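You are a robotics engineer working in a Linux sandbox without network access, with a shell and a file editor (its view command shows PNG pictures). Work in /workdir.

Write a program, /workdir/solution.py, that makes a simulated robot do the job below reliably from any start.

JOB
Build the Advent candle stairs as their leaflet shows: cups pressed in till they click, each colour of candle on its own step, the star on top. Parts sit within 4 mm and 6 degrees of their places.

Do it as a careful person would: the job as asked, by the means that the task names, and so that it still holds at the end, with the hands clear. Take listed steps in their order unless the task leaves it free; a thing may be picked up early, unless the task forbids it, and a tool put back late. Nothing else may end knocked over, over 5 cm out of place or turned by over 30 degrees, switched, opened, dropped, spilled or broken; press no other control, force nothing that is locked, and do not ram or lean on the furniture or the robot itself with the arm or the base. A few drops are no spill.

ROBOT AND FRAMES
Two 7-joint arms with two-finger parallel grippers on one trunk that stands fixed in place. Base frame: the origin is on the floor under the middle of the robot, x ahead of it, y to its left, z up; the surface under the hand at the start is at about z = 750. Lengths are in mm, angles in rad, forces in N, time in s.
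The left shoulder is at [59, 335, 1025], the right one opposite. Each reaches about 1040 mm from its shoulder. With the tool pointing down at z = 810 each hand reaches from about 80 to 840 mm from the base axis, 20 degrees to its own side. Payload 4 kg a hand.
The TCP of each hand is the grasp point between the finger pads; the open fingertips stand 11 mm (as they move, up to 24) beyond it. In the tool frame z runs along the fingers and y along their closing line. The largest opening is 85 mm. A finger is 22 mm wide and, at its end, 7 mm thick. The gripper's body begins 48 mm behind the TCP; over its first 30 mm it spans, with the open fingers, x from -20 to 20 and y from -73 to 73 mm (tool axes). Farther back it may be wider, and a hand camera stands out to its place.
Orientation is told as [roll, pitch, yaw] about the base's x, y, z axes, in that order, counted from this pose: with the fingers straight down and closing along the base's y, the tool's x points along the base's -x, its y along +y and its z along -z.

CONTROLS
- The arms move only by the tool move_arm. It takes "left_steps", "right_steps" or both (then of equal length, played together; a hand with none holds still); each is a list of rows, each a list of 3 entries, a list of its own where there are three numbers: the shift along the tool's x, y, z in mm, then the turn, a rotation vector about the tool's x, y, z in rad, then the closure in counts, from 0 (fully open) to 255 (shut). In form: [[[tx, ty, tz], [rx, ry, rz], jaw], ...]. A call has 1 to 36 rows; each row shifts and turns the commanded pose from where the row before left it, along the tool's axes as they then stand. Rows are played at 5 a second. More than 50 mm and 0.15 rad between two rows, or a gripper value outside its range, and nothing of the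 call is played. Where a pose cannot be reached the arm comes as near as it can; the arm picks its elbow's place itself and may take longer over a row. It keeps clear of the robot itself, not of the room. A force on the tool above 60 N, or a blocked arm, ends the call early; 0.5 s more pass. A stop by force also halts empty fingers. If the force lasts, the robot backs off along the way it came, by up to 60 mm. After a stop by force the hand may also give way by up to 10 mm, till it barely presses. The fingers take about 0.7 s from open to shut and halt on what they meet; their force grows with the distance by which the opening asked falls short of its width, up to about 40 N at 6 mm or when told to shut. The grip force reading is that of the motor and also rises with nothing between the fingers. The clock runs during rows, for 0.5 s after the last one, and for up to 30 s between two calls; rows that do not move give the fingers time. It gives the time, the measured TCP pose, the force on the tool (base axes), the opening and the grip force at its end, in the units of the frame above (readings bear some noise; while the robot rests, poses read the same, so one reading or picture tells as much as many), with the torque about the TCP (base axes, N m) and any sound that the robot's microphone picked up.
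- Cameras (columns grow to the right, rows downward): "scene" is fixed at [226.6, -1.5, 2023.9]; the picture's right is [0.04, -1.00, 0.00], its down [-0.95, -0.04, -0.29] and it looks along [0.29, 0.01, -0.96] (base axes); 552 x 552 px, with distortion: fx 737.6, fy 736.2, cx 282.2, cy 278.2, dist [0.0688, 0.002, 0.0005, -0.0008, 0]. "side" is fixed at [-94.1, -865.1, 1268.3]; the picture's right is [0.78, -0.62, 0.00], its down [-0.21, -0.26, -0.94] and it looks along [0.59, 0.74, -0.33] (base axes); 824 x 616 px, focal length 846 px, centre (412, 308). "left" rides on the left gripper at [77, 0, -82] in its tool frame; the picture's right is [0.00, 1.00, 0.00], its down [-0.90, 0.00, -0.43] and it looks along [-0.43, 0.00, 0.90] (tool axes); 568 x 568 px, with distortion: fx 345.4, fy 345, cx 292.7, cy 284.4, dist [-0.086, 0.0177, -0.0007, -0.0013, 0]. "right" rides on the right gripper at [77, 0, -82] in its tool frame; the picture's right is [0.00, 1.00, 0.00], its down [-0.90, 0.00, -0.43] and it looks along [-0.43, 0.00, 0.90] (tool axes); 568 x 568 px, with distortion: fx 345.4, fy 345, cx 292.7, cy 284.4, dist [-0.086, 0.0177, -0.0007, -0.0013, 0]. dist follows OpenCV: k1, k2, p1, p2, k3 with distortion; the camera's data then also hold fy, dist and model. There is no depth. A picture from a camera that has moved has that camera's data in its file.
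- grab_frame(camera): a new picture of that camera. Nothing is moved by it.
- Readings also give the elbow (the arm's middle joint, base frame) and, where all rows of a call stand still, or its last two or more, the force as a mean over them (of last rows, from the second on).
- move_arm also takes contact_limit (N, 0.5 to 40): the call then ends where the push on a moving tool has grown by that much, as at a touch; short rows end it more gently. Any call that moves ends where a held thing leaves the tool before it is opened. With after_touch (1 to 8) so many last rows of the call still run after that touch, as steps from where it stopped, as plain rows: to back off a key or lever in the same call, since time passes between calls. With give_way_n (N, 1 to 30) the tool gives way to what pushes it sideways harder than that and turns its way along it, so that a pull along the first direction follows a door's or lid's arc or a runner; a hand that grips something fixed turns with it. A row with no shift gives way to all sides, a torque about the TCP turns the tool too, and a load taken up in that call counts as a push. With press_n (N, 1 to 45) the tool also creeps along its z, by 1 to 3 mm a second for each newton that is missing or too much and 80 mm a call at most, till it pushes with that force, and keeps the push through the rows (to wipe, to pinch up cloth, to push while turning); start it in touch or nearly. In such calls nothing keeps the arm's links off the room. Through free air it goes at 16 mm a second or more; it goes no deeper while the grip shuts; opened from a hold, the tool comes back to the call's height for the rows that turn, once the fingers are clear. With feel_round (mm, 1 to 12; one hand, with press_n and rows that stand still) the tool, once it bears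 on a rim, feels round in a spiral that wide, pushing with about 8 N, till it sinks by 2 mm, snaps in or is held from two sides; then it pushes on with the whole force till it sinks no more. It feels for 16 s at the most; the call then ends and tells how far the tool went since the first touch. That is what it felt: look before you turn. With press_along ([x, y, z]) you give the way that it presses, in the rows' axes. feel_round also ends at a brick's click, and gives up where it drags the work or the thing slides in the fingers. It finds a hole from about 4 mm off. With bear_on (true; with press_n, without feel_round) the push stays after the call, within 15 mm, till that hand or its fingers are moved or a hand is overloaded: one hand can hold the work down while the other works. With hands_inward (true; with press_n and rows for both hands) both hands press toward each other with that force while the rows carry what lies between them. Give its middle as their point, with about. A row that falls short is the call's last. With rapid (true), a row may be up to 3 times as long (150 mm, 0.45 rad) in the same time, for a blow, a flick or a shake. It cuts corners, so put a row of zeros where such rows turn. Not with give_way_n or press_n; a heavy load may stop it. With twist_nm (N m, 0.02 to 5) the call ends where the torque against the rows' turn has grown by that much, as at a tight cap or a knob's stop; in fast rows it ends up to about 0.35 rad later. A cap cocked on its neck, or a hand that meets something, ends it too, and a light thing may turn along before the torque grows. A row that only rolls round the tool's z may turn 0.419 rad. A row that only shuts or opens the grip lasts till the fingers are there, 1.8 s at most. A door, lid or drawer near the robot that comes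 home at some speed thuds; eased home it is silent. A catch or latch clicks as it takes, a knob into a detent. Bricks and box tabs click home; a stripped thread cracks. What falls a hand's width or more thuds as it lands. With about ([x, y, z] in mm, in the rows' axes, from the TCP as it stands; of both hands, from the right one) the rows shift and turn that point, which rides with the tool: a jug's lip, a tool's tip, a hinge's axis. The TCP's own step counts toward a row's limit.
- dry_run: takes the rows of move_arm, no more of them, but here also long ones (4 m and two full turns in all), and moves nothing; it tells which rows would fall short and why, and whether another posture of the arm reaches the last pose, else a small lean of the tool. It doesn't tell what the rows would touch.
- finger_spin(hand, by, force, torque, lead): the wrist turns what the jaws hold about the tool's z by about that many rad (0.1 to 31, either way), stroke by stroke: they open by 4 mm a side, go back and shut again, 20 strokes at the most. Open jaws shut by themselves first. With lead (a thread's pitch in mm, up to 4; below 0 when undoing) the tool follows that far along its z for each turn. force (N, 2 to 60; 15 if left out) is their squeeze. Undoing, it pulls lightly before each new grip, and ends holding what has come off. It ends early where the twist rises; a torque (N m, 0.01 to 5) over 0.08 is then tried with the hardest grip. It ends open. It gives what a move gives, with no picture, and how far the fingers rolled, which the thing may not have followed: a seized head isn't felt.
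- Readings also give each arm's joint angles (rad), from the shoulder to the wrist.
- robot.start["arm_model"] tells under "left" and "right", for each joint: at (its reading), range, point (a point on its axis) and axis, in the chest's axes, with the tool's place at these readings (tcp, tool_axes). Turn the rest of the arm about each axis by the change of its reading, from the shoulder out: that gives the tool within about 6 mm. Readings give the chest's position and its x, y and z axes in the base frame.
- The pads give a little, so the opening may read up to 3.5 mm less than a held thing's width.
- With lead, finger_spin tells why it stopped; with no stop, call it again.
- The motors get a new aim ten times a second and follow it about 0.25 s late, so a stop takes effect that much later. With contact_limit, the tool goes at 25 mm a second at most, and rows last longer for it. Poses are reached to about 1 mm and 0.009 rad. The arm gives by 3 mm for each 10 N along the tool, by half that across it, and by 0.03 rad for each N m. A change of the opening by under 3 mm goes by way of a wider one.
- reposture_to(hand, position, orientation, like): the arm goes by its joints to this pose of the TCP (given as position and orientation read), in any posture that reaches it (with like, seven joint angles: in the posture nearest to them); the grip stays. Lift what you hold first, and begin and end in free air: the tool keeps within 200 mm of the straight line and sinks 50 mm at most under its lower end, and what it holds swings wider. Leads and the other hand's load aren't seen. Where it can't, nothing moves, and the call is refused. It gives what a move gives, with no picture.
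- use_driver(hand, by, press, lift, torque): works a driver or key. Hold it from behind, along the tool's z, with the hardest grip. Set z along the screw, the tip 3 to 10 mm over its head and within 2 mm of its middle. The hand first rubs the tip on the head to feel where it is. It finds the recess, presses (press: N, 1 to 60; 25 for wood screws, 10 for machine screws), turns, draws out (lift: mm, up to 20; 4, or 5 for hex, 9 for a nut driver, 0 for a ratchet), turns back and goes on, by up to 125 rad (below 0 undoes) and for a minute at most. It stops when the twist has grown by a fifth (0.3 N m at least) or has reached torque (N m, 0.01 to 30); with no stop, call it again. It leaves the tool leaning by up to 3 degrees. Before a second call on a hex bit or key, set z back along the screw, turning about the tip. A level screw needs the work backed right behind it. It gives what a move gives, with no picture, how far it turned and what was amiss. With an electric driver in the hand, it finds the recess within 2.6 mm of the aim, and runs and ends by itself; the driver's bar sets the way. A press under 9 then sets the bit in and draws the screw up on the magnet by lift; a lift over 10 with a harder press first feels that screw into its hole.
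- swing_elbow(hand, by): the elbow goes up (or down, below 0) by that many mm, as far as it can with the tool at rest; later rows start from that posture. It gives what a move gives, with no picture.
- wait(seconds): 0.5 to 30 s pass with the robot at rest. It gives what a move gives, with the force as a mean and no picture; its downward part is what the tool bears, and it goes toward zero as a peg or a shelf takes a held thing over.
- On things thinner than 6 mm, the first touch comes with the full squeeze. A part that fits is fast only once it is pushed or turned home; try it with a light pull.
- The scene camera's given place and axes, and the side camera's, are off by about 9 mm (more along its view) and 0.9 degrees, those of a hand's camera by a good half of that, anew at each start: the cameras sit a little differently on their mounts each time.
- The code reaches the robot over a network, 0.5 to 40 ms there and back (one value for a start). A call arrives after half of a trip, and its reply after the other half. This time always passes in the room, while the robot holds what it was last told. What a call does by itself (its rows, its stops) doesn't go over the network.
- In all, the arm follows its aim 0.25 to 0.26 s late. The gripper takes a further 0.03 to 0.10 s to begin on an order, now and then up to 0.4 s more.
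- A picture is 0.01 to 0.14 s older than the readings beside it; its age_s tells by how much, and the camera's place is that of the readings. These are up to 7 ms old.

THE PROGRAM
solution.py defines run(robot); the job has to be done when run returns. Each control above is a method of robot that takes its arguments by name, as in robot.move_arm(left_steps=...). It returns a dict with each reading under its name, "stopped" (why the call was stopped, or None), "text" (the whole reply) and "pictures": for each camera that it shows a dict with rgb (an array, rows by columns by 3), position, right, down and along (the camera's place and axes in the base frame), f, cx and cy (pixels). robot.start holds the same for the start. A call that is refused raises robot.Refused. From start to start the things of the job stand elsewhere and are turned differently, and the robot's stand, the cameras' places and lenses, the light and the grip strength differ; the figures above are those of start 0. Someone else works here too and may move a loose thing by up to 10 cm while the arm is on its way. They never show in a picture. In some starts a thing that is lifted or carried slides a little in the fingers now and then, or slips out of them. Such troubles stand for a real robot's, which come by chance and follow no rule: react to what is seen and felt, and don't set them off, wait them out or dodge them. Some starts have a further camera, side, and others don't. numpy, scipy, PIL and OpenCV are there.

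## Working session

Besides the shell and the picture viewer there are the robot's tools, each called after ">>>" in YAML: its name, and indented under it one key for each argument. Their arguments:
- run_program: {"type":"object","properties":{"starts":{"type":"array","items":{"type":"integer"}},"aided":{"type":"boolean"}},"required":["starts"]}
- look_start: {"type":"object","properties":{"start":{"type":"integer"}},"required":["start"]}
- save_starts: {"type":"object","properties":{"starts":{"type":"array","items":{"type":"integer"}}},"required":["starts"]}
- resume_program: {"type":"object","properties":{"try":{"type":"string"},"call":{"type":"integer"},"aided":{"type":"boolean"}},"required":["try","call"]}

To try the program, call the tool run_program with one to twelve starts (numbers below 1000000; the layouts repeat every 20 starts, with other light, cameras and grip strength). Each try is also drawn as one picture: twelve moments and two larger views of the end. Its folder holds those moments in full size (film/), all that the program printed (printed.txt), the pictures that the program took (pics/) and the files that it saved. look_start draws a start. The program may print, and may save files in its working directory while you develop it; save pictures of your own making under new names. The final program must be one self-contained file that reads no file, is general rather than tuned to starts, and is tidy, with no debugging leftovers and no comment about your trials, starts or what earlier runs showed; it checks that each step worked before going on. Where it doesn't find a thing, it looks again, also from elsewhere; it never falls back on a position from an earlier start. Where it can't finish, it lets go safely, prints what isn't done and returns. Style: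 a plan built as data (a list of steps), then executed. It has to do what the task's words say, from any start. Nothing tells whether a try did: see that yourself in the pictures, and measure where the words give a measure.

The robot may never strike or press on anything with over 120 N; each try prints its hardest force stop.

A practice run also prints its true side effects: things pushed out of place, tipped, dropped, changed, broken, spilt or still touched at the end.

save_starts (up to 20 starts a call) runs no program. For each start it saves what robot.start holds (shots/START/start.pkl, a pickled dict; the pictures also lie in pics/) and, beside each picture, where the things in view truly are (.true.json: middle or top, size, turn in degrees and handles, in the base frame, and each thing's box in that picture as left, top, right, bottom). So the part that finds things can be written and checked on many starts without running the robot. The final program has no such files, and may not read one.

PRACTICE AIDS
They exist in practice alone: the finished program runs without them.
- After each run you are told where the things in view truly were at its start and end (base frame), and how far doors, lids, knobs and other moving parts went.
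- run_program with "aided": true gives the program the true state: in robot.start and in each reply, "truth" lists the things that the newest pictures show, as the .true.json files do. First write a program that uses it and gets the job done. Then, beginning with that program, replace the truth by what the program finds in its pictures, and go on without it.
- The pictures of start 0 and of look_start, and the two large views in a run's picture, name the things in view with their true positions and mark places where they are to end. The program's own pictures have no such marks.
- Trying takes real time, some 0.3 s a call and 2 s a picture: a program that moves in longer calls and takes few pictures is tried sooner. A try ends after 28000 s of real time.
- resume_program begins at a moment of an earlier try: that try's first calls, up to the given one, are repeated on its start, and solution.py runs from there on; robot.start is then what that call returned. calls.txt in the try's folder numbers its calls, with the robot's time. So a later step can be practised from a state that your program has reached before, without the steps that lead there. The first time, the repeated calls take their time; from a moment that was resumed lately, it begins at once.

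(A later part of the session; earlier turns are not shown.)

```bash
cd /workdir; cat src/c_find.py src/d_scene.py src/e_arm.py
```

```text
# ---------------------------------------------------------------- finding things

FIXTURES = {"holder": (240, 64, 48), "star block": (140, 72, 30), "candle block": (170, 60, 30),
            "cup block": (216, 56, 22)}
COLOURS = {"red": "red", "yellow": "gold", "green": "green", "blue": "blue"}
CONVINCING = 0.4
CELL = 4.0
GROUND = np.stack(np.meshgrid(np.arange(120, 940, CELL), np.arange(-720, 720, CELL), indexing="ij"), -1)
FLAT = np.array([1, 1, 0, 0, 0, 0.02])


def nearest_cell(point):
    return np.unravel_index(np.linalg.norm(GROUND - point[:2], axis=2).argmin(), GROUND.shape[:2])


def ground_maps(views, masks, z):
    """For each view its mask laid out on the ground grid at height z."""
    points = np.dstack([GROUND, np.full(GROUND.shape[:2], z)])
    return np.array([sample(np.asarray(mask, np.float32), view.pixels(points), 0) for view, mask in zip(views, masks)])


def ground_share(views, masks, usable, z):
    """For each cell of the ground grid at height z, the share of the views of it in which the mask is set."""
    both = ground_maps(views, [np.dstack([mask * use, use]) for mask, use in zip(masks, usable)], z).sum(0)
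    return both[..., 0] / (both[..., 1] + 0.2)


def table_area(views):
    """For each cell of the ground grid, how far it lies inside the table's edge; zero outside."""
    table = ground_maps(views, [view.tinted("table") & view.clear for view in views], TABLE).max(0) > 0.5
    table = cv2.morphologyEx(table.astype(np.uint8), cv2.MORPH_OPEN, np.ones((5, 5), np.uint8))
    if table.any():
        cv2.fillConvexPoly(table, cv2.convexHull(cv2.findNonZero(table)), 1)
    return CELL * cv2.distanceTransform(np.pad(table, 1), cv2.DIST_L2, 3)[1:-1, 1:-1]


def footprint(things):
    """The cells of the ground grid that the things stand on."""
    cells = np.c_[GROUND.reshape(-1, 2), np.full(GROUND.size // 2, TABLE + 5)]
    inside = np.zeros(len(cells), bool)
    for thing in things:
        near = np.linalg.norm(cells - thing.middle, axis=1) < thing.shape.radius
        inside[near] |= thing.distance(cells[near]) < 0
    return inside.reshape(GROUND.shape[:2])


def peaks(scores, count, apart):
    """The best cells of a map, at least that many mm apart."""
    scores, found = scores.copy(), []
    while len(found) < count and scores.max() > 0:
        cell = np.unravel_index(scores.argmax(), scores.shape)
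        found.append(cell)
        scores[np.linalg.norm(GROUND - GROUND[cell], axis=2) < apart] = 0
    return found


def tracked(thing, views, others, reach, height=0.0):
    """A thing that stands flat, found again within reach of its pose."""
    yaws = lattice((min(reach / 100, 0.13), 0.025))[:, 0]
    frames = [nudged(thing.pose, np.array([0, 0, 0, 0, 0, yaw])) for yaw in yaws]
    step = np.clip(reach / 8, 1, 2)
    best = searched(thing, views, others, frames, lattice((reach, step), (reach, step), (0, 1)))[0]
    return refined(best, views, others, 2 * FLAT + [0, 0, height, 0, 0, 0], (5, 3, 2))


def find_fixture(kind, views, others, height=0.0):
    """The holder or a block, wherever it stands; None if the views do not show it."""
    length, width, top = FIXTURES[kind]
    masks = [view.tinted("wood") / 2 + ~view.tinted("table") / 2 for view in views]
    wood = ground_share(views, masks, [view.clear for view in views], TABLE + top) * (table_area(views) > 0)
    wood[footprint(others)] = 0
    offsets = lattice((140, CELL), (140, CELL)).reshape(71, 71, 2)
    yaws, scores = np.arange(24) * np.pi / 24, []
    for yaw in yaws:
        outside = (np.abs(offsets @ turn([0, 0, yaw])[:2, :2]) - [length / 2, width / 2]).max(2)
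        inner, rim = outside < 0, (outside > 3) & (outside < 16)
        scores.append(cv2.filter2D(wood, -1, np.float32(inner / inner.sum() - rim / rim.sum())))
    best, merit = None, 0.42
    for cell in peaks(np.max(scores, 0) - 0.25, 8, 50):
        yaw = yaws[np.argmax([score[cell] for score in scores])]
        for flip in (0, np.pi) if kind in ("holder", "star block") else (0,):
            trial = tracked(Thing(kind, upright(*GROUND[cell], yaw + flip)), views, others, 30, height)
            trial_merit = support(trial, views, others)
            if trial_merit > merit:
                best, merit = trial, trial_merit
        if merit > 0.62:
            break
    return best


def find_leaflets(views):
    """The leaflets, from the straight near edges of the large white areas."""
    white = ground_share(views, [view.tinted("white") for view in views], [view.clear for view in views], TABLE)
    pieces = cv2.connectedComponentsWithStats((white > 0.45).astype(np.uint8))
    large = np.isin(pieces[1], 1 + np.flatnonzero(pieces[2][1:, cv2.CC_STAT_AREA] > 300))
    large &= (GROUND[..., 0] > 400) & (GROUND[..., 0] < 860)
    columns = np.flatnonzero(large.any(0))
    edge, leaflets = GROUND[large.argmax(0)[columns], columns], []
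    while len(edge) > 20 and len(leaflets) < 4:
        lines = [(a, unit(b - a)) for a, b in zip(edge[::2], edge[16::2]) if abs(b[0] - a[0]) < 0.6 * (b[1] - a[1])]
        fits = [(np.abs((edge - a) @ [along[1], -along[0]]) < 4) & (np.abs((edge - a) @ along) < 300) for a, along in lines]
        on = max(fits, key=np.sum, default=np.zeros(len(edge), bool))
        if on.sum() < 20:
            break
        slope, offset = np.polyfit(edge[on, 1], edge[on, 0], 1)
        y = np.median(edge[on, 1])
        leaflet = Thing("leaflet", upright(offset + slope * y, y, np.arctan2(-1, -slope)))
        frames = [nudged(leaflet.pose, np.r_[leaflet.pose[:3, 0] * slide, 0, 0, yaw])
                  for slide in np.arange(-160, 161, 40) for yaw in (-0.015, 0, 0.015)]
        leaflet = refined(searched(leaflet, views, [], frames, lattice((20, 2), (6, 2), (0, 1)))[0], views, [], 3 * FLAT)
        if support(leaflet, views) > 0.3:
            leaflets.append(leaflet)
            on |= np.abs(apply(inverse(leaflet.pose), np.c_[edge, 0 * edge[:, 0]])[:, 0]) < 230
        edge = edge[~on]
    return leaflets


def find_clutter(views, known):
    """Low obstacles for whatever else stands on the table."""
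    usable = [view.clear & ~view.covered(known, 3) for view in views]
    other = ground_share(views, [~view.tinted("table") for view in views], usable, TABLE + 10) > 0.8
    other &= table_area(views) > 15
    count, pieces = cv2.connectedComponents(cv2.morphologyEx(other.astype(np.uint8), cv2.MORPH_OPEN, np.ones((4, 4))))
    clutter = []
    for piece in range(1, count):
        cells = GROUND[pieces == piece]
        for strip in np.array_split(cells, 1 + len(cells) // 300):
            corners = (cv2.convexHull(np.float32(strip))[:, 0] + lattice((2, 2), (2, 2))[:, None]).reshape(-1, 2)
            solid = np.vstack([np.c_[corners, np.full(len(corners), z)] for z in (TABLE, TABLE + 60)])
            clutter.append(Thing("clutter", pose(), shape=Shape([solid[ConvexHull(solid).vertices]])))
    return clutter


def tints_of(part):
    """The tints in which a part shows; brass also mirrors the white of the lamps."""
    return {"cup": ("gold", "white"), "star": ("white",)}.get(part.kind) or (COLOURS[part.colour],)


def evidence(part, views, others):
    """How well edges and colours bear out a part at its pose, from 0 to 1."""
    shares = tint_shares(part, views, others)
    own = sum(shares[tint] for tint in tints_of(part)) / (0.12 if part.kind == "star" else 0.3)
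    return min(1.0, own) * np.clip(1.3 - 3 * shares["table"], 0, 1) * support(part, views, others)


def likelihood(part, views, others):
    """The evidence for a loose part, less if it is one patch of a larger thing or rests in an unusual way."""
    surface = apply(part.pose, part_skin(part.kind))
    if not part.seat and any(other.distance(surface).min() < -3 for other in others):
        return 0.0
    strange, total = 0, 20
    for view in views:
        rim = view.covered([part], 7) & view.clear & ~view.covered([part, *others], 3)
        strange, total = strange + (rim & ~view.tinted("table")).sum(), total + rim.sum()
    return evidence(part, views, others) * (1 - 0.6 * strange / total) * (1 - 0.05 * part.tilt)


def closest(views, point, count):
    return sorted(views, key=lambda view: (not view.shows(point), np.linalg.norm(view.camera[:3, 3] - point)))[:count]


def find_seated(socket, fixture, views, others):
    """The part that stands in a socket, or sticks in it part of the way; None if there is none."""
    part = Thing(socket.kind, seated_pose(socket, fixture), seat=socket)
    shares = tint_shares(part, views, others)
    if socket.kind == "candle":
        part.colour = max(COLOURS, key=lambda colour: shares[COLOURS[colour]])
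    best = refined(part, views, others, [0.5, 0.5, 0.5, 0.015, 0.015, 0], (3, 2))
    merit = evidence(best, views, others)
    if merit < 0.55 and sum(shares[tint] for tint in tints_of(part)) > 0.1:
        frames = [nudged(part.pose, np.r_[0, 0, 0, tilt, 0], (0, 0, socket.depth))
                  for tilt in lattice((0.25, 0.06), (0.25, 0.06))]
        stuck = searched(part, closest(views, part.middle, 3), others, frames, np.arange(socket.depth)[:, None] * UP)[0]
        stuck = refined(stuck, views, others, [0.7, 0.7, 2, 0.04, 0.04, 0.01], (4, 3, 2))
        if evidence(stuck, views, others) > max(merit + 0.1, CONVINCING + 0.08):
            return stuck
    return best if merit > CONVINCING else None


def colour_spots(part, views, known, area, count):
    """Places in the area where the views agree on something of the part's colour that no known thing explains."""
    masks, usable = [], []
    for view in views:
        alike = [thing for thing in known if thing.kind not in FIXTURES]
        mask = view.tinted(*tints_of(part))
        if part.kind == "cup":
            mask = mask | (view.tinted("wood") & ~view.covered(known, 2))
        masks.append(mask)
        usable.append(view.clear & ~view.covered(alike, 2))
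    heights = TABLE + np.arange(10, 110, 14)
    shares = np.array([ground_share(views, masks, usable, z) for z in heights]) ** 2
    shares = np.array([cv2.blur(share, (5, 5)) - 0.7 * cv2.blur(share, (21, 21)) for share in shares])
    shares *= np.linspace(1, 0.7, len(heights))[:, None, None] * area
    return [np.r_[GROUND[cell], heights[shares[(slice(None), *cell)].argmax()]]
            for cell in peaks(shares.max(0) - 0.06, count, 34)]


RESTING_TILTS = {"cup": (0, 0.82, 1.87, np.pi), "candle": (0, np.pi / 2), "star": (0, np.pi / 2)}


def is_round(kind, tilt):
    """Whether a part with that tilt is the same from all sides."""
    return kind != "star" and np.sin(tilt) < 0.1


def resting(kind, tilt, azimuth, x, y, floor=TABLE):
    """The pose of a part that rests with that tilt, its middle over (x, y)."""
    axes = turn([0, 0, azimuth]) @ turn([0, tilt, 0])
    if kind == "star":
        axes = axes @ turn([0, 0, np.pi / 2])
    shape = SHAPES[kind]
    place = np.array([x, y, 0]) - axes @ shape.middle
    place[2] = floor - (np.vstack(shape.solids) @ axes[2]).min()
    return pose(place, axes)


def find_resting(part, spot, views, known):
    """The part near the spot, in the best of the ways in which it can rest on a level surface."""
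    column = np.c_[np.tile(spot[:2], (50, 1)), TABLE + 2 * np.arange(50)]
    floors = {TABLE} | {float(column[thing.distance(column) < 0.1, 2].max(initial=TABLE))
                        for thing in known if thing.kind in FIXTURES}
    count, along = {"cup": (16, 8), "candle": (64, 40), "star": (40, 22)}[part.kind]
    views = [view for view in views if view.inside(view.pixels(spot), -40)]
    nearest, trials = closest(views, spot, 3), []
    for floor, tilt in itertools.product(floors, RESTING_TILTS[part.kind]):
        azimuths = np.arange(1 if is_round(part.kind, tilt) else count) * 2 * np.pi / count
        frames = [resting(part.kind, tilt, azimuth, *spot[:2], floor) for azimuth in azimuths]
        shifts = lattice((along, 2), (8, 2), (0, 1)) @ frames[0][:3, :3]
        rough = searched(part, nearest, known, frames, shifts, keep=12)
        for trial in sorted(rough, key=lambda trial: -support(trial, nearest, known))[:3]:
            trials.append(refined(trial, views, known, [2, 2, 0, 0, 0, 0 if is_round(part.kind, tilt) else 0.12], (4, 3, 2)))
    return max(trials, key=lambda trial: likelihood(trial, views, known))


def find_leaning(part, spot, views, known):
    """The part near the spot in any attitude; this needs close views from several sides."""
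    frames = []
    for tilt in np.arange(0, 2.4, 0.26):
        count = 1 + int(22 * np.sin(tilt))
        rolls = (-0.6, 0, 0.6, np.pi / 2) if part.kind == "star" else (0,)
        for azimuth, roll in itertools.product(np.arange(count) * 2 * np.pi / count, rolls):
            axes = resting(part.kind, tilt, azimuth, 0, 0)[:3, :3] @ turn([0, 0, roll])
            frames.append(pose(spot - axes @ part.shape.middle, axes))
    size, step = (8, 2.6) if part.kind == "cup" else (16, 4)
    trials = searched(part, views, known, frames, lattice(*[(size, step)] * 3), keep=10)
    trials = [refined(trial, views, known, [5, 5, 5, 0.2, 0.2, 0.2], (12, 8, 6, 4, 3, 2)) for trial in trials]
    return max(trials, key=lambda trial: likelihood(trial, views, known))


def calibrate(views, fixtures, parts, seen=None):
    """Corrects the camera mounts and the fixtures' poses so that all views agree.

    seen, if given, holds the first fixture as each view shows it alone and guides the first step.
    """
    hands = list(dict.fromkeys(view.hand for view in views))
    spread = np.r_[np.tile([5, 5, 5, 0.01, 0.01, 0.01], len(hands)), np.tile([6, 6, 0.04], len(fixtures))]

    def unpack(values):
        mounts = values[:6 * len(hands)].reshape(-1, 6)
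        moves = values[6 * len(hands):].reshape(-1, 3)
        return ({hand: hand.mount @ pose(m[:3], turn(m[3:])) for hand, m in zip(hands, mounts)},
                [f.at(nudged(f.pose, np.r_[m[:2], 0, 0, 0, m[2]])) for f, m in zip(fixtures, moves)])

    def arrange(values):
        mounts, moved = unpack(values)
        return [(view, view.given @ mounts[view.hand], thing, [other for other in moved if other is not thing] + parts)
                for view in views for thing in moved]

    def disagreement(values):
        mounts, moved = unpack(values * spread)
        corners = np.vstack([rectangle(x, 48, 64, z) for x, z in STEPS])
        return np.concatenate([values] + [
            (view.project(apply(inverse(view.given @ mounts[view.hand]) @ moved[0].pose, corners))
             - view.pixels(apply(alone.pose, corners))).ravel() for view, alone in zip(views, seen)])

    if seen:
        values = least_squares(disagreement, np.zeros(len(spread)), loss="soft_l1", f_scale=2).x * spread
    else:
        values = fit_edges(arrange, spread, (6, 4, 3, 2, 2))
    mounts, moved = unpack(values)
    for hand in hands:
        hand.mount = mounts[hand]
    return moved


# ---------------------------------------------------------------- what stands where

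class Trouble(Exception):
    """Something is not as expected, so the table has to be looked over again."""


class Scene:
    """The holder, the blocks, the parts and the obstacles, as they were last seen."""

    def __init__(self):
        self.fixtures, self.parts, self.leaflets, self.clutter = {}, [], [], []
        self.clicked, self.refuted = set(), []
        self.area, self.background = None, footprint([])

    def known(self, but=None):
        return [thing for thing in [*self.fixtures.values(), *self.parts, *self.leaflets] if thing is not but]

    def part_in(self, socket):
        return next((part for part in self.parts if part.seat == socket), None)

    def seat(self, socket):
        return seated_pose(socket, self.fixtures[socket.fixture])

    def is_home(self, part):
        return bool(part.seat) and np.linalg.norm(part.middle - part.at(self.seat(part.seat)).middle) < 3

    def free_sockets(self, kind):
        return [socket for socket in SOCKETS if socket.kind == kind and socket.fixture != "holder"
                and socket.fixture in self.fixtures and not self.part_in(socket)]

    @property
    def level(self):
        """The height above which only the leaflets are in the way."""
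        tops = [apply(thing.pose, np.vstack(thing.shape.solids))[:, 2].max()
                for thing in [*self.fixtures.values(), *self.parts]]
        return max([TABLE + 108, *tops]) + 25

    def crowding(self, points, but=None):
        """A cost that grows as the points come close to things; infinite if they touch one."""
        cost = 0.0 if points[:, 2].min() > TABLE + 0.5 else np.inf
        for thing in self.known(but) + self.clutter:
            near = points[np.linalg.norm(points - thing.middle, axis=1) < thing.shape.radius + 25]
            if len(near):
                gap = thing.distance(near).min() - {"leaflet": 8, "clutter": 2}.get(thing.kind, 0)
                cost += np.inf if gap < 0.5 else max(0.0, 12 / (gap + 0.5) - 0.7)
        return cost

    def follow(self, kind, views, others=()):
        """Finds a fixture again, near its last pose or else anywhere; its parts go with it."""
        before = self.fixtures.get(kind)
        fixture = before and tracked(before, views, [*self.known(before), *others], 8)
        if not fixture or support(fixture, views, [*self.known(before), *others]) < 0.42:
            fixture = find_fixture(kind, views, [other for other in self.fixtures.values() if other is not before])
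        if not fixture:
            return False
        self.fixtures[kind] = fixture
        for part in self.parts:
            if part.seat and part.seat.fixture == kind:
                part.pose = fixture.pose @ inverse(before.pose) @ part.pose
        return True

    def seated_parts(self, fixture, views):
        found = []
        for socket in SOCKETS:
            if socket in self.clicked and socket.fixture == fixture.kind:
                found.append(Thing(socket.kind, seated_pose(socket, fixture), seat=socket))
            elif socket.fixture == fixture.kind:
                part = find_seated(socket, fixture, views, self.known(self.fixtures[fixture.kind]) + [fixture] + found)
                found += [part] if part else []
        return found

    def credit(self, part, views):
        """The likelihood of a loose part, less for each time that a close look found none there."""
        doubts = sum(np.linalg.norm(place - part.middle) < 15 for place in self.refuted)
        return likelihood(part, views, self.known(part)) - 0.1 * doubts

    def spots(self, wanted, views, count):
        """Likely places of a loose part: on the table, within reach, and not on the other things there."""
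        area = (self.area > 5) & (GROUND[..., 0] < 800) & (np.abs(GROUND[..., 1]) < 660) & ~self.background
        return colour_spots(wanted, views, self.known(), area, count)

    def add_loose(self, wanted, count, views):
        """Adds up to that many parts of one sort that lie or stand outside the sockets."""
        trials = [find_resting(wanted, spot, views, self.known()) for spot in self.spots(wanted, views, count + 3)]
        for part in sorted(trials, key=lambda part: -self.credit(part, views)):
            if count and self.credit(part, views) > CONVINCING:
                self.parts.append(part)
                count -= 1

    def read(self, views, held):
        """Takes everything anew from views of the whole table; held lists the parts in the hands."""
        self.parts, self.area = [], table_area(views)
        for kind in FIXTURES:
            if not self.follow(kind, views):
                self.fixtures.pop(kind, None)
        self.leaflets = self.leaflets or find_leaflets(views)
        for kind, fixture in list(self.fixtures.items()):
            ways = [fixture] + [fixture.at(fixture.pose @ upright(0, 0, np.pi, 0))] * (kind == "star block")
            self.fixtures[kind], seated = max(((way, self.seated_parts(way, views)) for way in ways),
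                                              key=lambda pair: len(pair[1]))
            self.parts += seated
        for (kind, colour), needed in Counter(step[:2] for step in PLAN).items():
            missing = needed - sum((part.kind, part.colour) == (kind, colour) for part in self.parts + held)
            if missing > 0:
                self.add_loose(Thing(kind, pose(), colour), missing, views)
        self.clutter = find_clutter(views, self.known())
        if len(self.parts + held) == len(PLAN):
            self.background = cv2.dilate(np.uint8(footprint(self.clutter)), np.ones((5, 5), np.uint8)) > 0


# ---------------------------------------------------------------- the arms

DOWN = np.diag([-1.0, 1.0, -1.0])
ELBOW_UP = [-0.5, 0.4, -1.2, 1.5, 0.4, 1.6, 2.4]
JAW_COUNTS = {0.4: 255, 9.0: 230, 25.1: 180, 45.2: 120, 65.0: 60, 85.3: 0}
SHUT, WIDE = 0.4, 85.0


def tool_pose(x, y, z, yaw):
    return upright(x, y, yaw, z) @ pose(axes=DOWN)


def lean_and_yaw(tool):
    """The tool's orientation as a yaw with the fingers down, followed by a lean (a rotation vector)."""
    lean = swing(-UP, tool[:3, 2])
    return lean, yaw_of(turn(-lean) @ tool[:3, :3] @ DOWN)


def rows_along(start, path, jaw, stride, sweep):
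    """The rows that lead through the poses of a path, each within stride mm and sweep rad."""
    rows = []
    for goal in path:
        shift, spin = goal[:3, 3] - start[:3, 3], turn_vector(start[:3, :3].T @ goal[:3, :3])
        count = 1 + int(max(np.linalg.norm(shift) / stride, np.linalg.norm(spin) / sweep))
        for index in range(count):
            axes = start[:3, :3] @ turn(spin * index / count)
            rows.append([(axes.T @ shift / count).tolist(), (spin / count).tolist(), jaw])
        start = goal
    return rows


class Hand:
    """An arm with its gripper and camera; load is the part that it holds, posed in the tool frame."""

    def __init__(self, robot, name, readings):
        self.robot, self.name, self.readings = robot, name, readings
        self.side = 1 if name == "left" else -1
        model = readings["arm_model"][name]
        chest = pose(readings["chest position"], np.transpose(readings["chest axes"]))
        joints = apply(chest, [*model["point"][1::2], model["tcp"]])
        self.shoulder = joints[0]
        self.upper_arm, self.forearm, self.length = np.linalg.norm(np.diff(joints, axis=0), axis=1)
        self.mount, self.table_chroma = pose(), None
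        self.jaw, self.load, self.grip, self.heard_click = 0, None, None, False
        self.tried = []

    @property
    def pose(self):
        axes = Rotation.from_euler("xyz", self.readings[self.name + "_orientation"]).as_matrix()
        return pose(self.readings[self.name + "_position"], axes @ DOWN)

    @property
    def opening(self):
        return self.readings[self.name + "_gripper_width"]

    @property
    def held(self):
        """The load where it is now, in a list that is empty if there is none."""
        return [self.load.at(self.pose @ self.load.pose)] if self.load else []

    def station(self, x, y, z, yaw):
        """A pose with the fingers down, given for the left hand and mirrored for the right."""
        return tool_pose(x, self.side * y, z, self.side * yaw)

    def wrist(self, tool):
        """The arm's stretch, the wrist's bend and its roll (0 to 2 pi) at a tool pose, with the elbow up."""
        span = tool[:3, 3] - self.length * tool[:3, 2] - self.shoulder
        stretch, along = np.linalg.norm(span), unit(span)
        back = (stretch ** 2 + self.forearm ** 2 - self.upper_arm ** 2) / (2 * stretch)
        rise = turn(-0.3 * self.side * along) @ unit(UP - along * along[2])
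        elbow = tool[:3, :3].T @ (np.sqrt(max(self.forearm ** 2 - back ** 2, 0)) * rise - back * along)
        return stretch, angle(elbow, -UP), np.arctan2(elbow[1], elbow[0]) % (2 * np.pi)

    def strain(self, tool):
        """A cost that grows towards the arm's limits; infinite beyond them."""
        stretch, bend, roll = self.wrist(tool)
        margins = np.array([(self.upper_arm + self.forearm - 12 - stretch) / 70, (stretch - 265) / 70,
                            (bend - 0.25) / 0.4, (2.0 - bend) / 0.2, (np.pi - 0.25 - abs(roll - np.pi)) / 0.4])
        return np.inf if margins.min() < 0 else 3 * (np.maximum(1 - margins, 0) ** 2).sum() + stretch / 300

    def repeats(self, tool):
        """How often the hand has already set out for about this pose."""
        return sum(np.linalg.norm((tool - tried)[:3, 3]) < 12 and np.linalg.norm((tool - tried)[:3, :3]) < 0.6
                   for tried in self.tried)

    def winding(self, tool):
        """The tool's yaw, counted so that turning from one such yaw to another keeps off the wrist's stop."""
        roll = self.wrist(tool)[2]
        if np.allclose(tool, self.pose):
            roll = np.pi - self.side * self.readings[self.name + "_joint angles"][6]
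        span = tool[:3, 3] - self.length * tool[:3, 2] - self.shoulder
        about = np.arctan2(span[1], span[0]) + roll
        return about + wrapped(lean_and_yaw(tool)[1] - about)

    def reaches(self, path):
        for scale in (1, 1.5, 2, 3, 5, 8):
            rows = rows_along(self.pose, path, self.jaw, 45 * scale, 0.14 * scale)
            if len(rows) <= 36:
                break
        return "every row is in reach" in self.robot.dry_run(**{self.name + "_steps": rows[:36]})["text"]

    def note(self, reply):
        self.readings.update(reply)
        self.heard_click |= any(line.startswith("heard") and ("snap" in line or "click" in line)
                                for line in reply["text"].splitlines())
        if self.load and self.opening < self.grip.width - 5:
            kind, self.load = self.load.kind, None
            raise Trouble(f"the {kind} has slipped out of the {self.name} hand")

    def play(self, rows, **options):
        """Plays rows in as many calls as they need; tells whether they were stopped."""
        for first in range(0, len(rows), 36):
            self.note(self.robot.move_arm(**{self.name + "_steps": rows[first:first + 36]}, **options))
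            if self.readings["stopped"]:
                return True
        return False

    def rest(self, count):
        return [[[0, 0, 0], [0, 0, 0], self.jaw]] * count

    def move(self, path, stride=45):
        """Follows a path through free air and comes to rest."""
        rows = rows_along(self.pose, path, self.jaw, stride, 0.14) + self.rest(4 if stride > 20 else 1)
        if self.play(rows) or np.linalg.norm((self.pose - path[-1])[:3, 3]) > 12:
            raise Trouble(f"the {self.name} hand did not get where it was sent")

    def feel(self, goal, force, stride):
        """Moves to the goal unless it meets that force, and ends without pressing; tells whether it met it."""
        met = self.play(rows_along(self.pose, [goal], self.jaw, stride, 0.05) + self.rest(1), contact_limit=force)
        if not met and self.pose[2, 3] > goal[2, 3] + 3:
            self.play(rows_along(goal, [shifted(goal, (self.pose - goal)[2, 3] * UP)], self.jaw, 5, 0.05))
        return met

    def settle(self, goal, point):
        """Corrects a pose that is nearly reached, above all at one point of the tool."""
        self.move([goal], 10)
        for _ in range(3):
            error = apply(goal, point) - apply(self.pose, point)
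            if np.linalg.norm(error * [1, 1, 0.5]) < 0.6:
                break
            self.move([shifted(self.pose, 0.6 * error)], 10)

    def set_opening(self, opening):
        self.jaw = round(np.interp(opening, list(JAW_COUNTS), list(JAW_COUNTS.values())))

    def work_fingers(self, opening):
        self.set_opening(opening)
        self.play(self.rest(4))

    def straighten(self, goal):
        """Goes to a high pose by the joints, into the posture that the planning assumes."""
        orientation = Rotation.from_matrix(goal[:3, :3] @ DOWN).as_euler("xyz")
        self.note(self.robot.reposture_to(hand=self.name, position=goal[:3, 3].tolist(),
                                          orientation=orientation.tolist(), like=ELBOW_UP))

    def look(self):
        view = View(self.robot.grab_frame(camera=self.name)["pictures"][self.name], self)
        if self.table_chroma is None:
            self.table_chroma = view.table_chroma()
        return view
```

```bash
cd /workdir; cat src/f_plan.py
```

```text
# ---------------------------------------------------------------- planning a move of a part

# A way to hold a part: the pads meet its axis at height, depth behind their tips; the tool is
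# rolled about that axis and leans about its closing line.
Grip = namedtuple("Grip", "width opening height depth roll lean cost")
# Where a part is to go: its pose there, the socket if there is one, and how the part is turned in it.
Goal = namedtuple("Goal", "pose socket turn cost")
Transfer = namedtuple("Transfer", "cost hand grip stance hold goal")
# The fingertips start behind a part, or on top of it, and take it along the way.
Shove = namedtuple("Shove", "cost hand start way on_top")


def grips(kind, rough):
    """The ways to hold a part; rough ones serve only to bring it into the open or to turn it over."""
    for lean in np.radians(np.arange(-90, 91, 7.5)):
        cost = 4 * lean ** 2 + 2 * max(0.0, lean - 0.3)
        if kind == "cup":
            yield Grip(26, 44, 17.4 + 8 * np.cos(lean) + 11 * abs(np.sin(lean)), 8, 0, lean, cost)
            if rough and abs(lean) < 0.9:
                yield Grip(38, 54, 15.4, 8, 0, np.pi + lean, cost + 6)
        elif kind == "candle":
            heights = (70, 55, 40) + (25, 10, 82) * rough if abs(lean) > 0.8 else (70,)
            for height, opening in itertools.product(heights, (36, 27)):
                yield Grip(20, opening, height, 18, 0, lean, cost + abs(70 - height) / 10 + (36 - opening) / 5)
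        else:
            yield Grip(12, 30, 68, 18, 0, lean, cost)
            yield Grip(57, 70, 67.3, 10, np.pi / 2, lean, cost + 5)
            if abs(lean) > 0.75:
                yield Grip(35, 48, 32, 10, np.pi / 2, lean, cost + 5)
            if rough and abs(lean) > 1.2:
                yield Grip(20, 34, 14, 10, np.pi / 2, lean, cost + 5)


def stances(part):
    """The poses that describe a part equally well; a round part that is tilted gets a level y axis."""
    frame, count = part.pose, 2
    if is_round(part.kind, part.tilt):
        count = 24
    elif part.kind != "star":
        across = unit(np.cross(UP, frame[:3, 2]))
        frame = pose(frame[:3, 3], np.c_[np.cross(across, frame[:3, 2]), across, frame[:3, 2]])
    return [frame @ upright(0, 0, 2 * np.pi * index / count, 0) for index in range(count)]


def grasp_pose(kind, stance, grip):
    """The tool's pose for a grip, raised so that the fingertips stay above what the part rests on."""
    tip = fingertip(grip.width)
    axes = turn([0, 0, grip.roll]) @ turn([0, grip.lean, 0]) @ DOWN
    tool = stance @ pose((0, 0, grip.height), axes) @ pose((0, 0, grip.depth - tip))
    floor = apply(stance, np.vstack(SHAPES[kind].solids))[:, 2].min()
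    lowest = apply(tool, box((-11, 11), (-grip.width / 2, grip.width / 2), (tip,)))[:, 2].min()
    return shifted(tool, UP * max(0.0, floor + 1.5 - lowest))


def socket_goals(scene, sockets):
    return [Goal(scene.seat(socket) @ upright(0, 0, yaw, 0), socket, yaw, 0) for socket in sockets
            for yaw in np.linspace(0, 2 * np.pi, 2 if socket.kind == "star" else 24, endpoint=False)]


def open_places(scene, part):
    """Three roomy places on the table in front of the robot, near the part if there are such."""
    usable = (scene.area > 70) & (np.abs(GROUND[..., 0] - 440) < 150) & (np.abs(GROUND[..., 1]) < 380)
    places = GROUND[::3, ::3][usable[::3, ::3]]
    places = np.c_[places, np.full(len(places), TABLE + 10)]
    room = np.min([thing.distance(places) for thing in scene.known(part) + scene.clutter], 0)
    merit = np.minimum(room, 75) - 0.05 * np.linalg.norm(places - part.middle, axis=1)
    for _ in range(3):
        best = places[merit.argmax()]
        merit[np.linalg.norm(places - best, axis=1) < 110] = -np.inf
        yield best[:2]


def body(opening, load=None):
    """Points on the hand and on its load, in the tool frame."""
    points = hand_skin(round(opening))
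    return np.vstack([points, apply(load.pose, part_skin(load.kind))]) if load else points


def raised(scene, tool, points):
    """The tool's pose, lifted until the points that ride with it pass over everything but the leaflets."""
    return shifted(tool, UP * max(0.0, scene.level - apply(tool, points)[:, 2].min()))


def route(scene, hand, start, goal, points):
    """The poses of a way that goes straight up, then across, and ends raised above the goal."""
    def gap(tool):
        return min([leaflet.distance(apply(tool, points)).min() for leaflet in scene.leaflets], default=np.inf)

    first, last = raised(scene, start, points), raised(scene, goal, points)
    ends = [np.r_[tool[:3, 3], lean_and_yaw(tool)[0], hand.winding(at)] for tool, at in ((first, start), (last, last))]
    change = ends[1] - ends[0]
    count = 1 + int(max(np.linalg.norm(change[:3]) / 90, np.linalg.norm(change[3:]) / 0.4))
    wanted = min(30, gap(first), gap(last))
    path = [first]
    for values in np.linspace(*ends, count + 1)[1:-1]:
        tool = raised(scene, pose(values[:3], turn(values[3:6]) @ turn(values[6] * UP) @ DOWN), points)
        while gap(tool) < wanted and tool[0, 3] > 300:
            tool = shifted(tool, [-10, 0, 0])
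        path.append(tool)
    return path + [last]


class Planner:
    """Chooses the hand, the grip and the turn at either end of a part's move."""

    def __init__(self, scene, hands, part):
        self.scene, self.hands, self.part = scene, hands, part
        self.crowdings = {}

    def cost_at(self, hand, tool, openings, load):
        """The cost of coming down to a pose with a load, or of lifting it from there."""
        cost = 4 * angle(tool[:3, 2], -UP) ** 2 + hand.strain(tool) + 1.5 * hand.repeats(tool)
        if cost < np.inf:
            cost += hand.strain(raised(self.scene, tool, body(openings[0], load)))
        if cost < np.inf:
            key = (openings, tool.round(2).tobytes())
            if key not in self.crowdings:
                self.crowdings[key] = self.scene.crowding(apply(tool, hand_skin(*openings)), self.part)
            cost += self.crowdings[key]
        return cost

    def placings(self, hand, grip, hold, goals):
        """The goals that the hand can serve, as (cost, goal, the tool's winding), the best first."""
        options = []
        for goal in goals:
            tool = goal.pose @ inverse(hold)
            cost = goal.cost + self.cost_at(hand, tool, (grip.width, grip.width + 10), self.part.at(hold))
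            if cost < np.inf:
                options.append((cost, goal, hand.winding(tool)))
        return sorted(options, key=lambda option: option[0])

    def transfers(self, goals, count, frame=None):
        """The best ways to pick the part up, where it is or else at frame, and bring it to one of the goals."""
        found, kind = [], self.part.kind
        for grip in sorted(grips(kind, not all(goal.socket for goal in goals)), key=lambda grip: grip.cost):
            if not goals or len(found) >= count and grip.cost + 5 > found[count - 1].cost:
                break
            for hand in self.hands:
                placings = {}
                for stance in stances(self.part if frame is None else self.part.at(frame)):
                    tool = grasp_pose(kind, stance, grip)
                    hold = inverse(tool) @ stance
                    cost = grip.cost + self.cost_at(hand, tool, (grip.width, grip.opening), self.part.at(hold))
                    key = (hold.round(1) + 0).tobytes()
                    if cost < np.inf and key not in placings:
                        placings[key] = self.placings(hand, grip, hold, goals)
                    if cost < np.inf and placings[key]:
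                        winding = hand.winding(tool)
                        extra, goal = min(((other + 0.3 * abs(there - winding), goal) for other, goal, there in placings[key]),
                                          key=lambda option: option[0])
                        found.append(Transfer(cost + extra, hand, grip, stance, hold, goal))
            found.sort(key=lambda transfer: transfer.cost)
        return found[:count]

    def goal_lists(self, sockets):
        """Lists of goals for the part: the first of the sockets, then the others, then places on the table.

        A place on the table costs as much as the move from there to a socket would.
        """
        kind = self.part.kind
        yield socket_goals(self.scene, sockets[:1])
        yield socket_goals(self.scene, sockets[1:])
        onward = socket_goals(self.scene, sockets)[::1 if kind == "star" else 3]
        for tilt in RESTING_TILTS[kind]:
            goals = []
            for place, azimuth in itertools.product(open_places(self.scene, self.part), np.arange(8) * np.pi / 4):
                frame = resting(kind, tilt, azimuth, *place)
                if azimuth == 0 or not is_round(kind, tilt):
                    cost = min([60] + [transfer.cost for transfer in self.transfers(onward, 1, frame)])
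                goals += [Goal(frame @ upright(0, 0, roll, 0), None, 0, cost) for roll in (0, np.pi)]
            yield goals

    def tightness(self, frame):
        """How crowded the fingers would be round the part at that pose, at best, with the tool about upright."""
        kind, costs = self.part.kind, [25]
        for grip, stance in itertools.product(grips(kind, True), stances(self.part.at(frame))):
            tool = grasp_pose(kind, stance, grip)
            if angle(tool[:3, 2], -UP) < 0.1:
                costs.append(self.scene.crowding(apply(tool, hand_skin(grip.width, grip.opening)), self.part))
        return min(costs)

    def shoves(self):
        """Ways to bring the part out of a tight place with shut fingers, the best first."""
        part, found = self.part, []
        surface = apply(part.pose, part_skin(part.kind))
        headings = np.arctan2(part.pose[1, 2], part.pose[0, 2]) + np.arange(16) * np.pi / 8

        def room(shift):
            return np.min([thing.distance(surface + shift) for thing in self.scene.known(part) + self.scene.clutter], 0)

        for heading, length in itertools.product(headings, (35, 60, 90)):
            ahead, aside, _ = turn(heading * UP).T
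            way = length * ahead
            if (min(room(share * way).min() for share in (0.1, 0.4, 0.7, 1)) < min(room(0).min(), 0) - 2
                    or self.scene.area[nearest_cell(part.middle + way)] < 50):
                continue
            outcome = self.tightness(shifted(part.pose, way)) - 0.3 * np.minimum(room(way), 30).mean() + length / 30
            behind = part.middle + (((surface - part.middle) @ ahead).min() - 16) * ahead
            spots = [(np.r_[behind[:2], surface[:, 2].min() + 4], False)]
            if part.kind == "candle" and abs(ahead @ part.pose[:3, 2]) > 0.97:
                spots += [(apply(part.pose, (0, 0, height)) + 11 * UP, True) for height in (14, 42, 72)]
            for (spot, on_top), hand, offset, quarter in itertools.product(spots, self.hands, (-3, 0, 3), range(4)):
                start = tool_pose(*spot + offset * aside + fingertip(SHUT) * UP, heading + quarter * np.pi / 2)
                cost = max(self.cost_at(hand, shifted(start, share * way), (SHUT,), None) for share in (0, 0.5, 1))
                if cost < np.inf:
                    found.append(Shove(cost + outcome + 0.2 * abs(offset), hand, start, way, on_top))
        return sorted(found, key=lambda shove: shove.cost)

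    def path(self, transfer):
        """The whole way of a transfer, from where the hand is."""
        hand, grip = transfer.hand, transfer.grip
        pick, place = (frame @ inverse(transfer.hold) for frame in (transfer.stance, transfer.goal.pose))
        return [*route(self.scene, hand, hand.pose, pick, body(grip.opening)), pick,
                *route(self.scene, hand, pick, place, body(grip.width, self.part.at(transfer.hold))), place]
```

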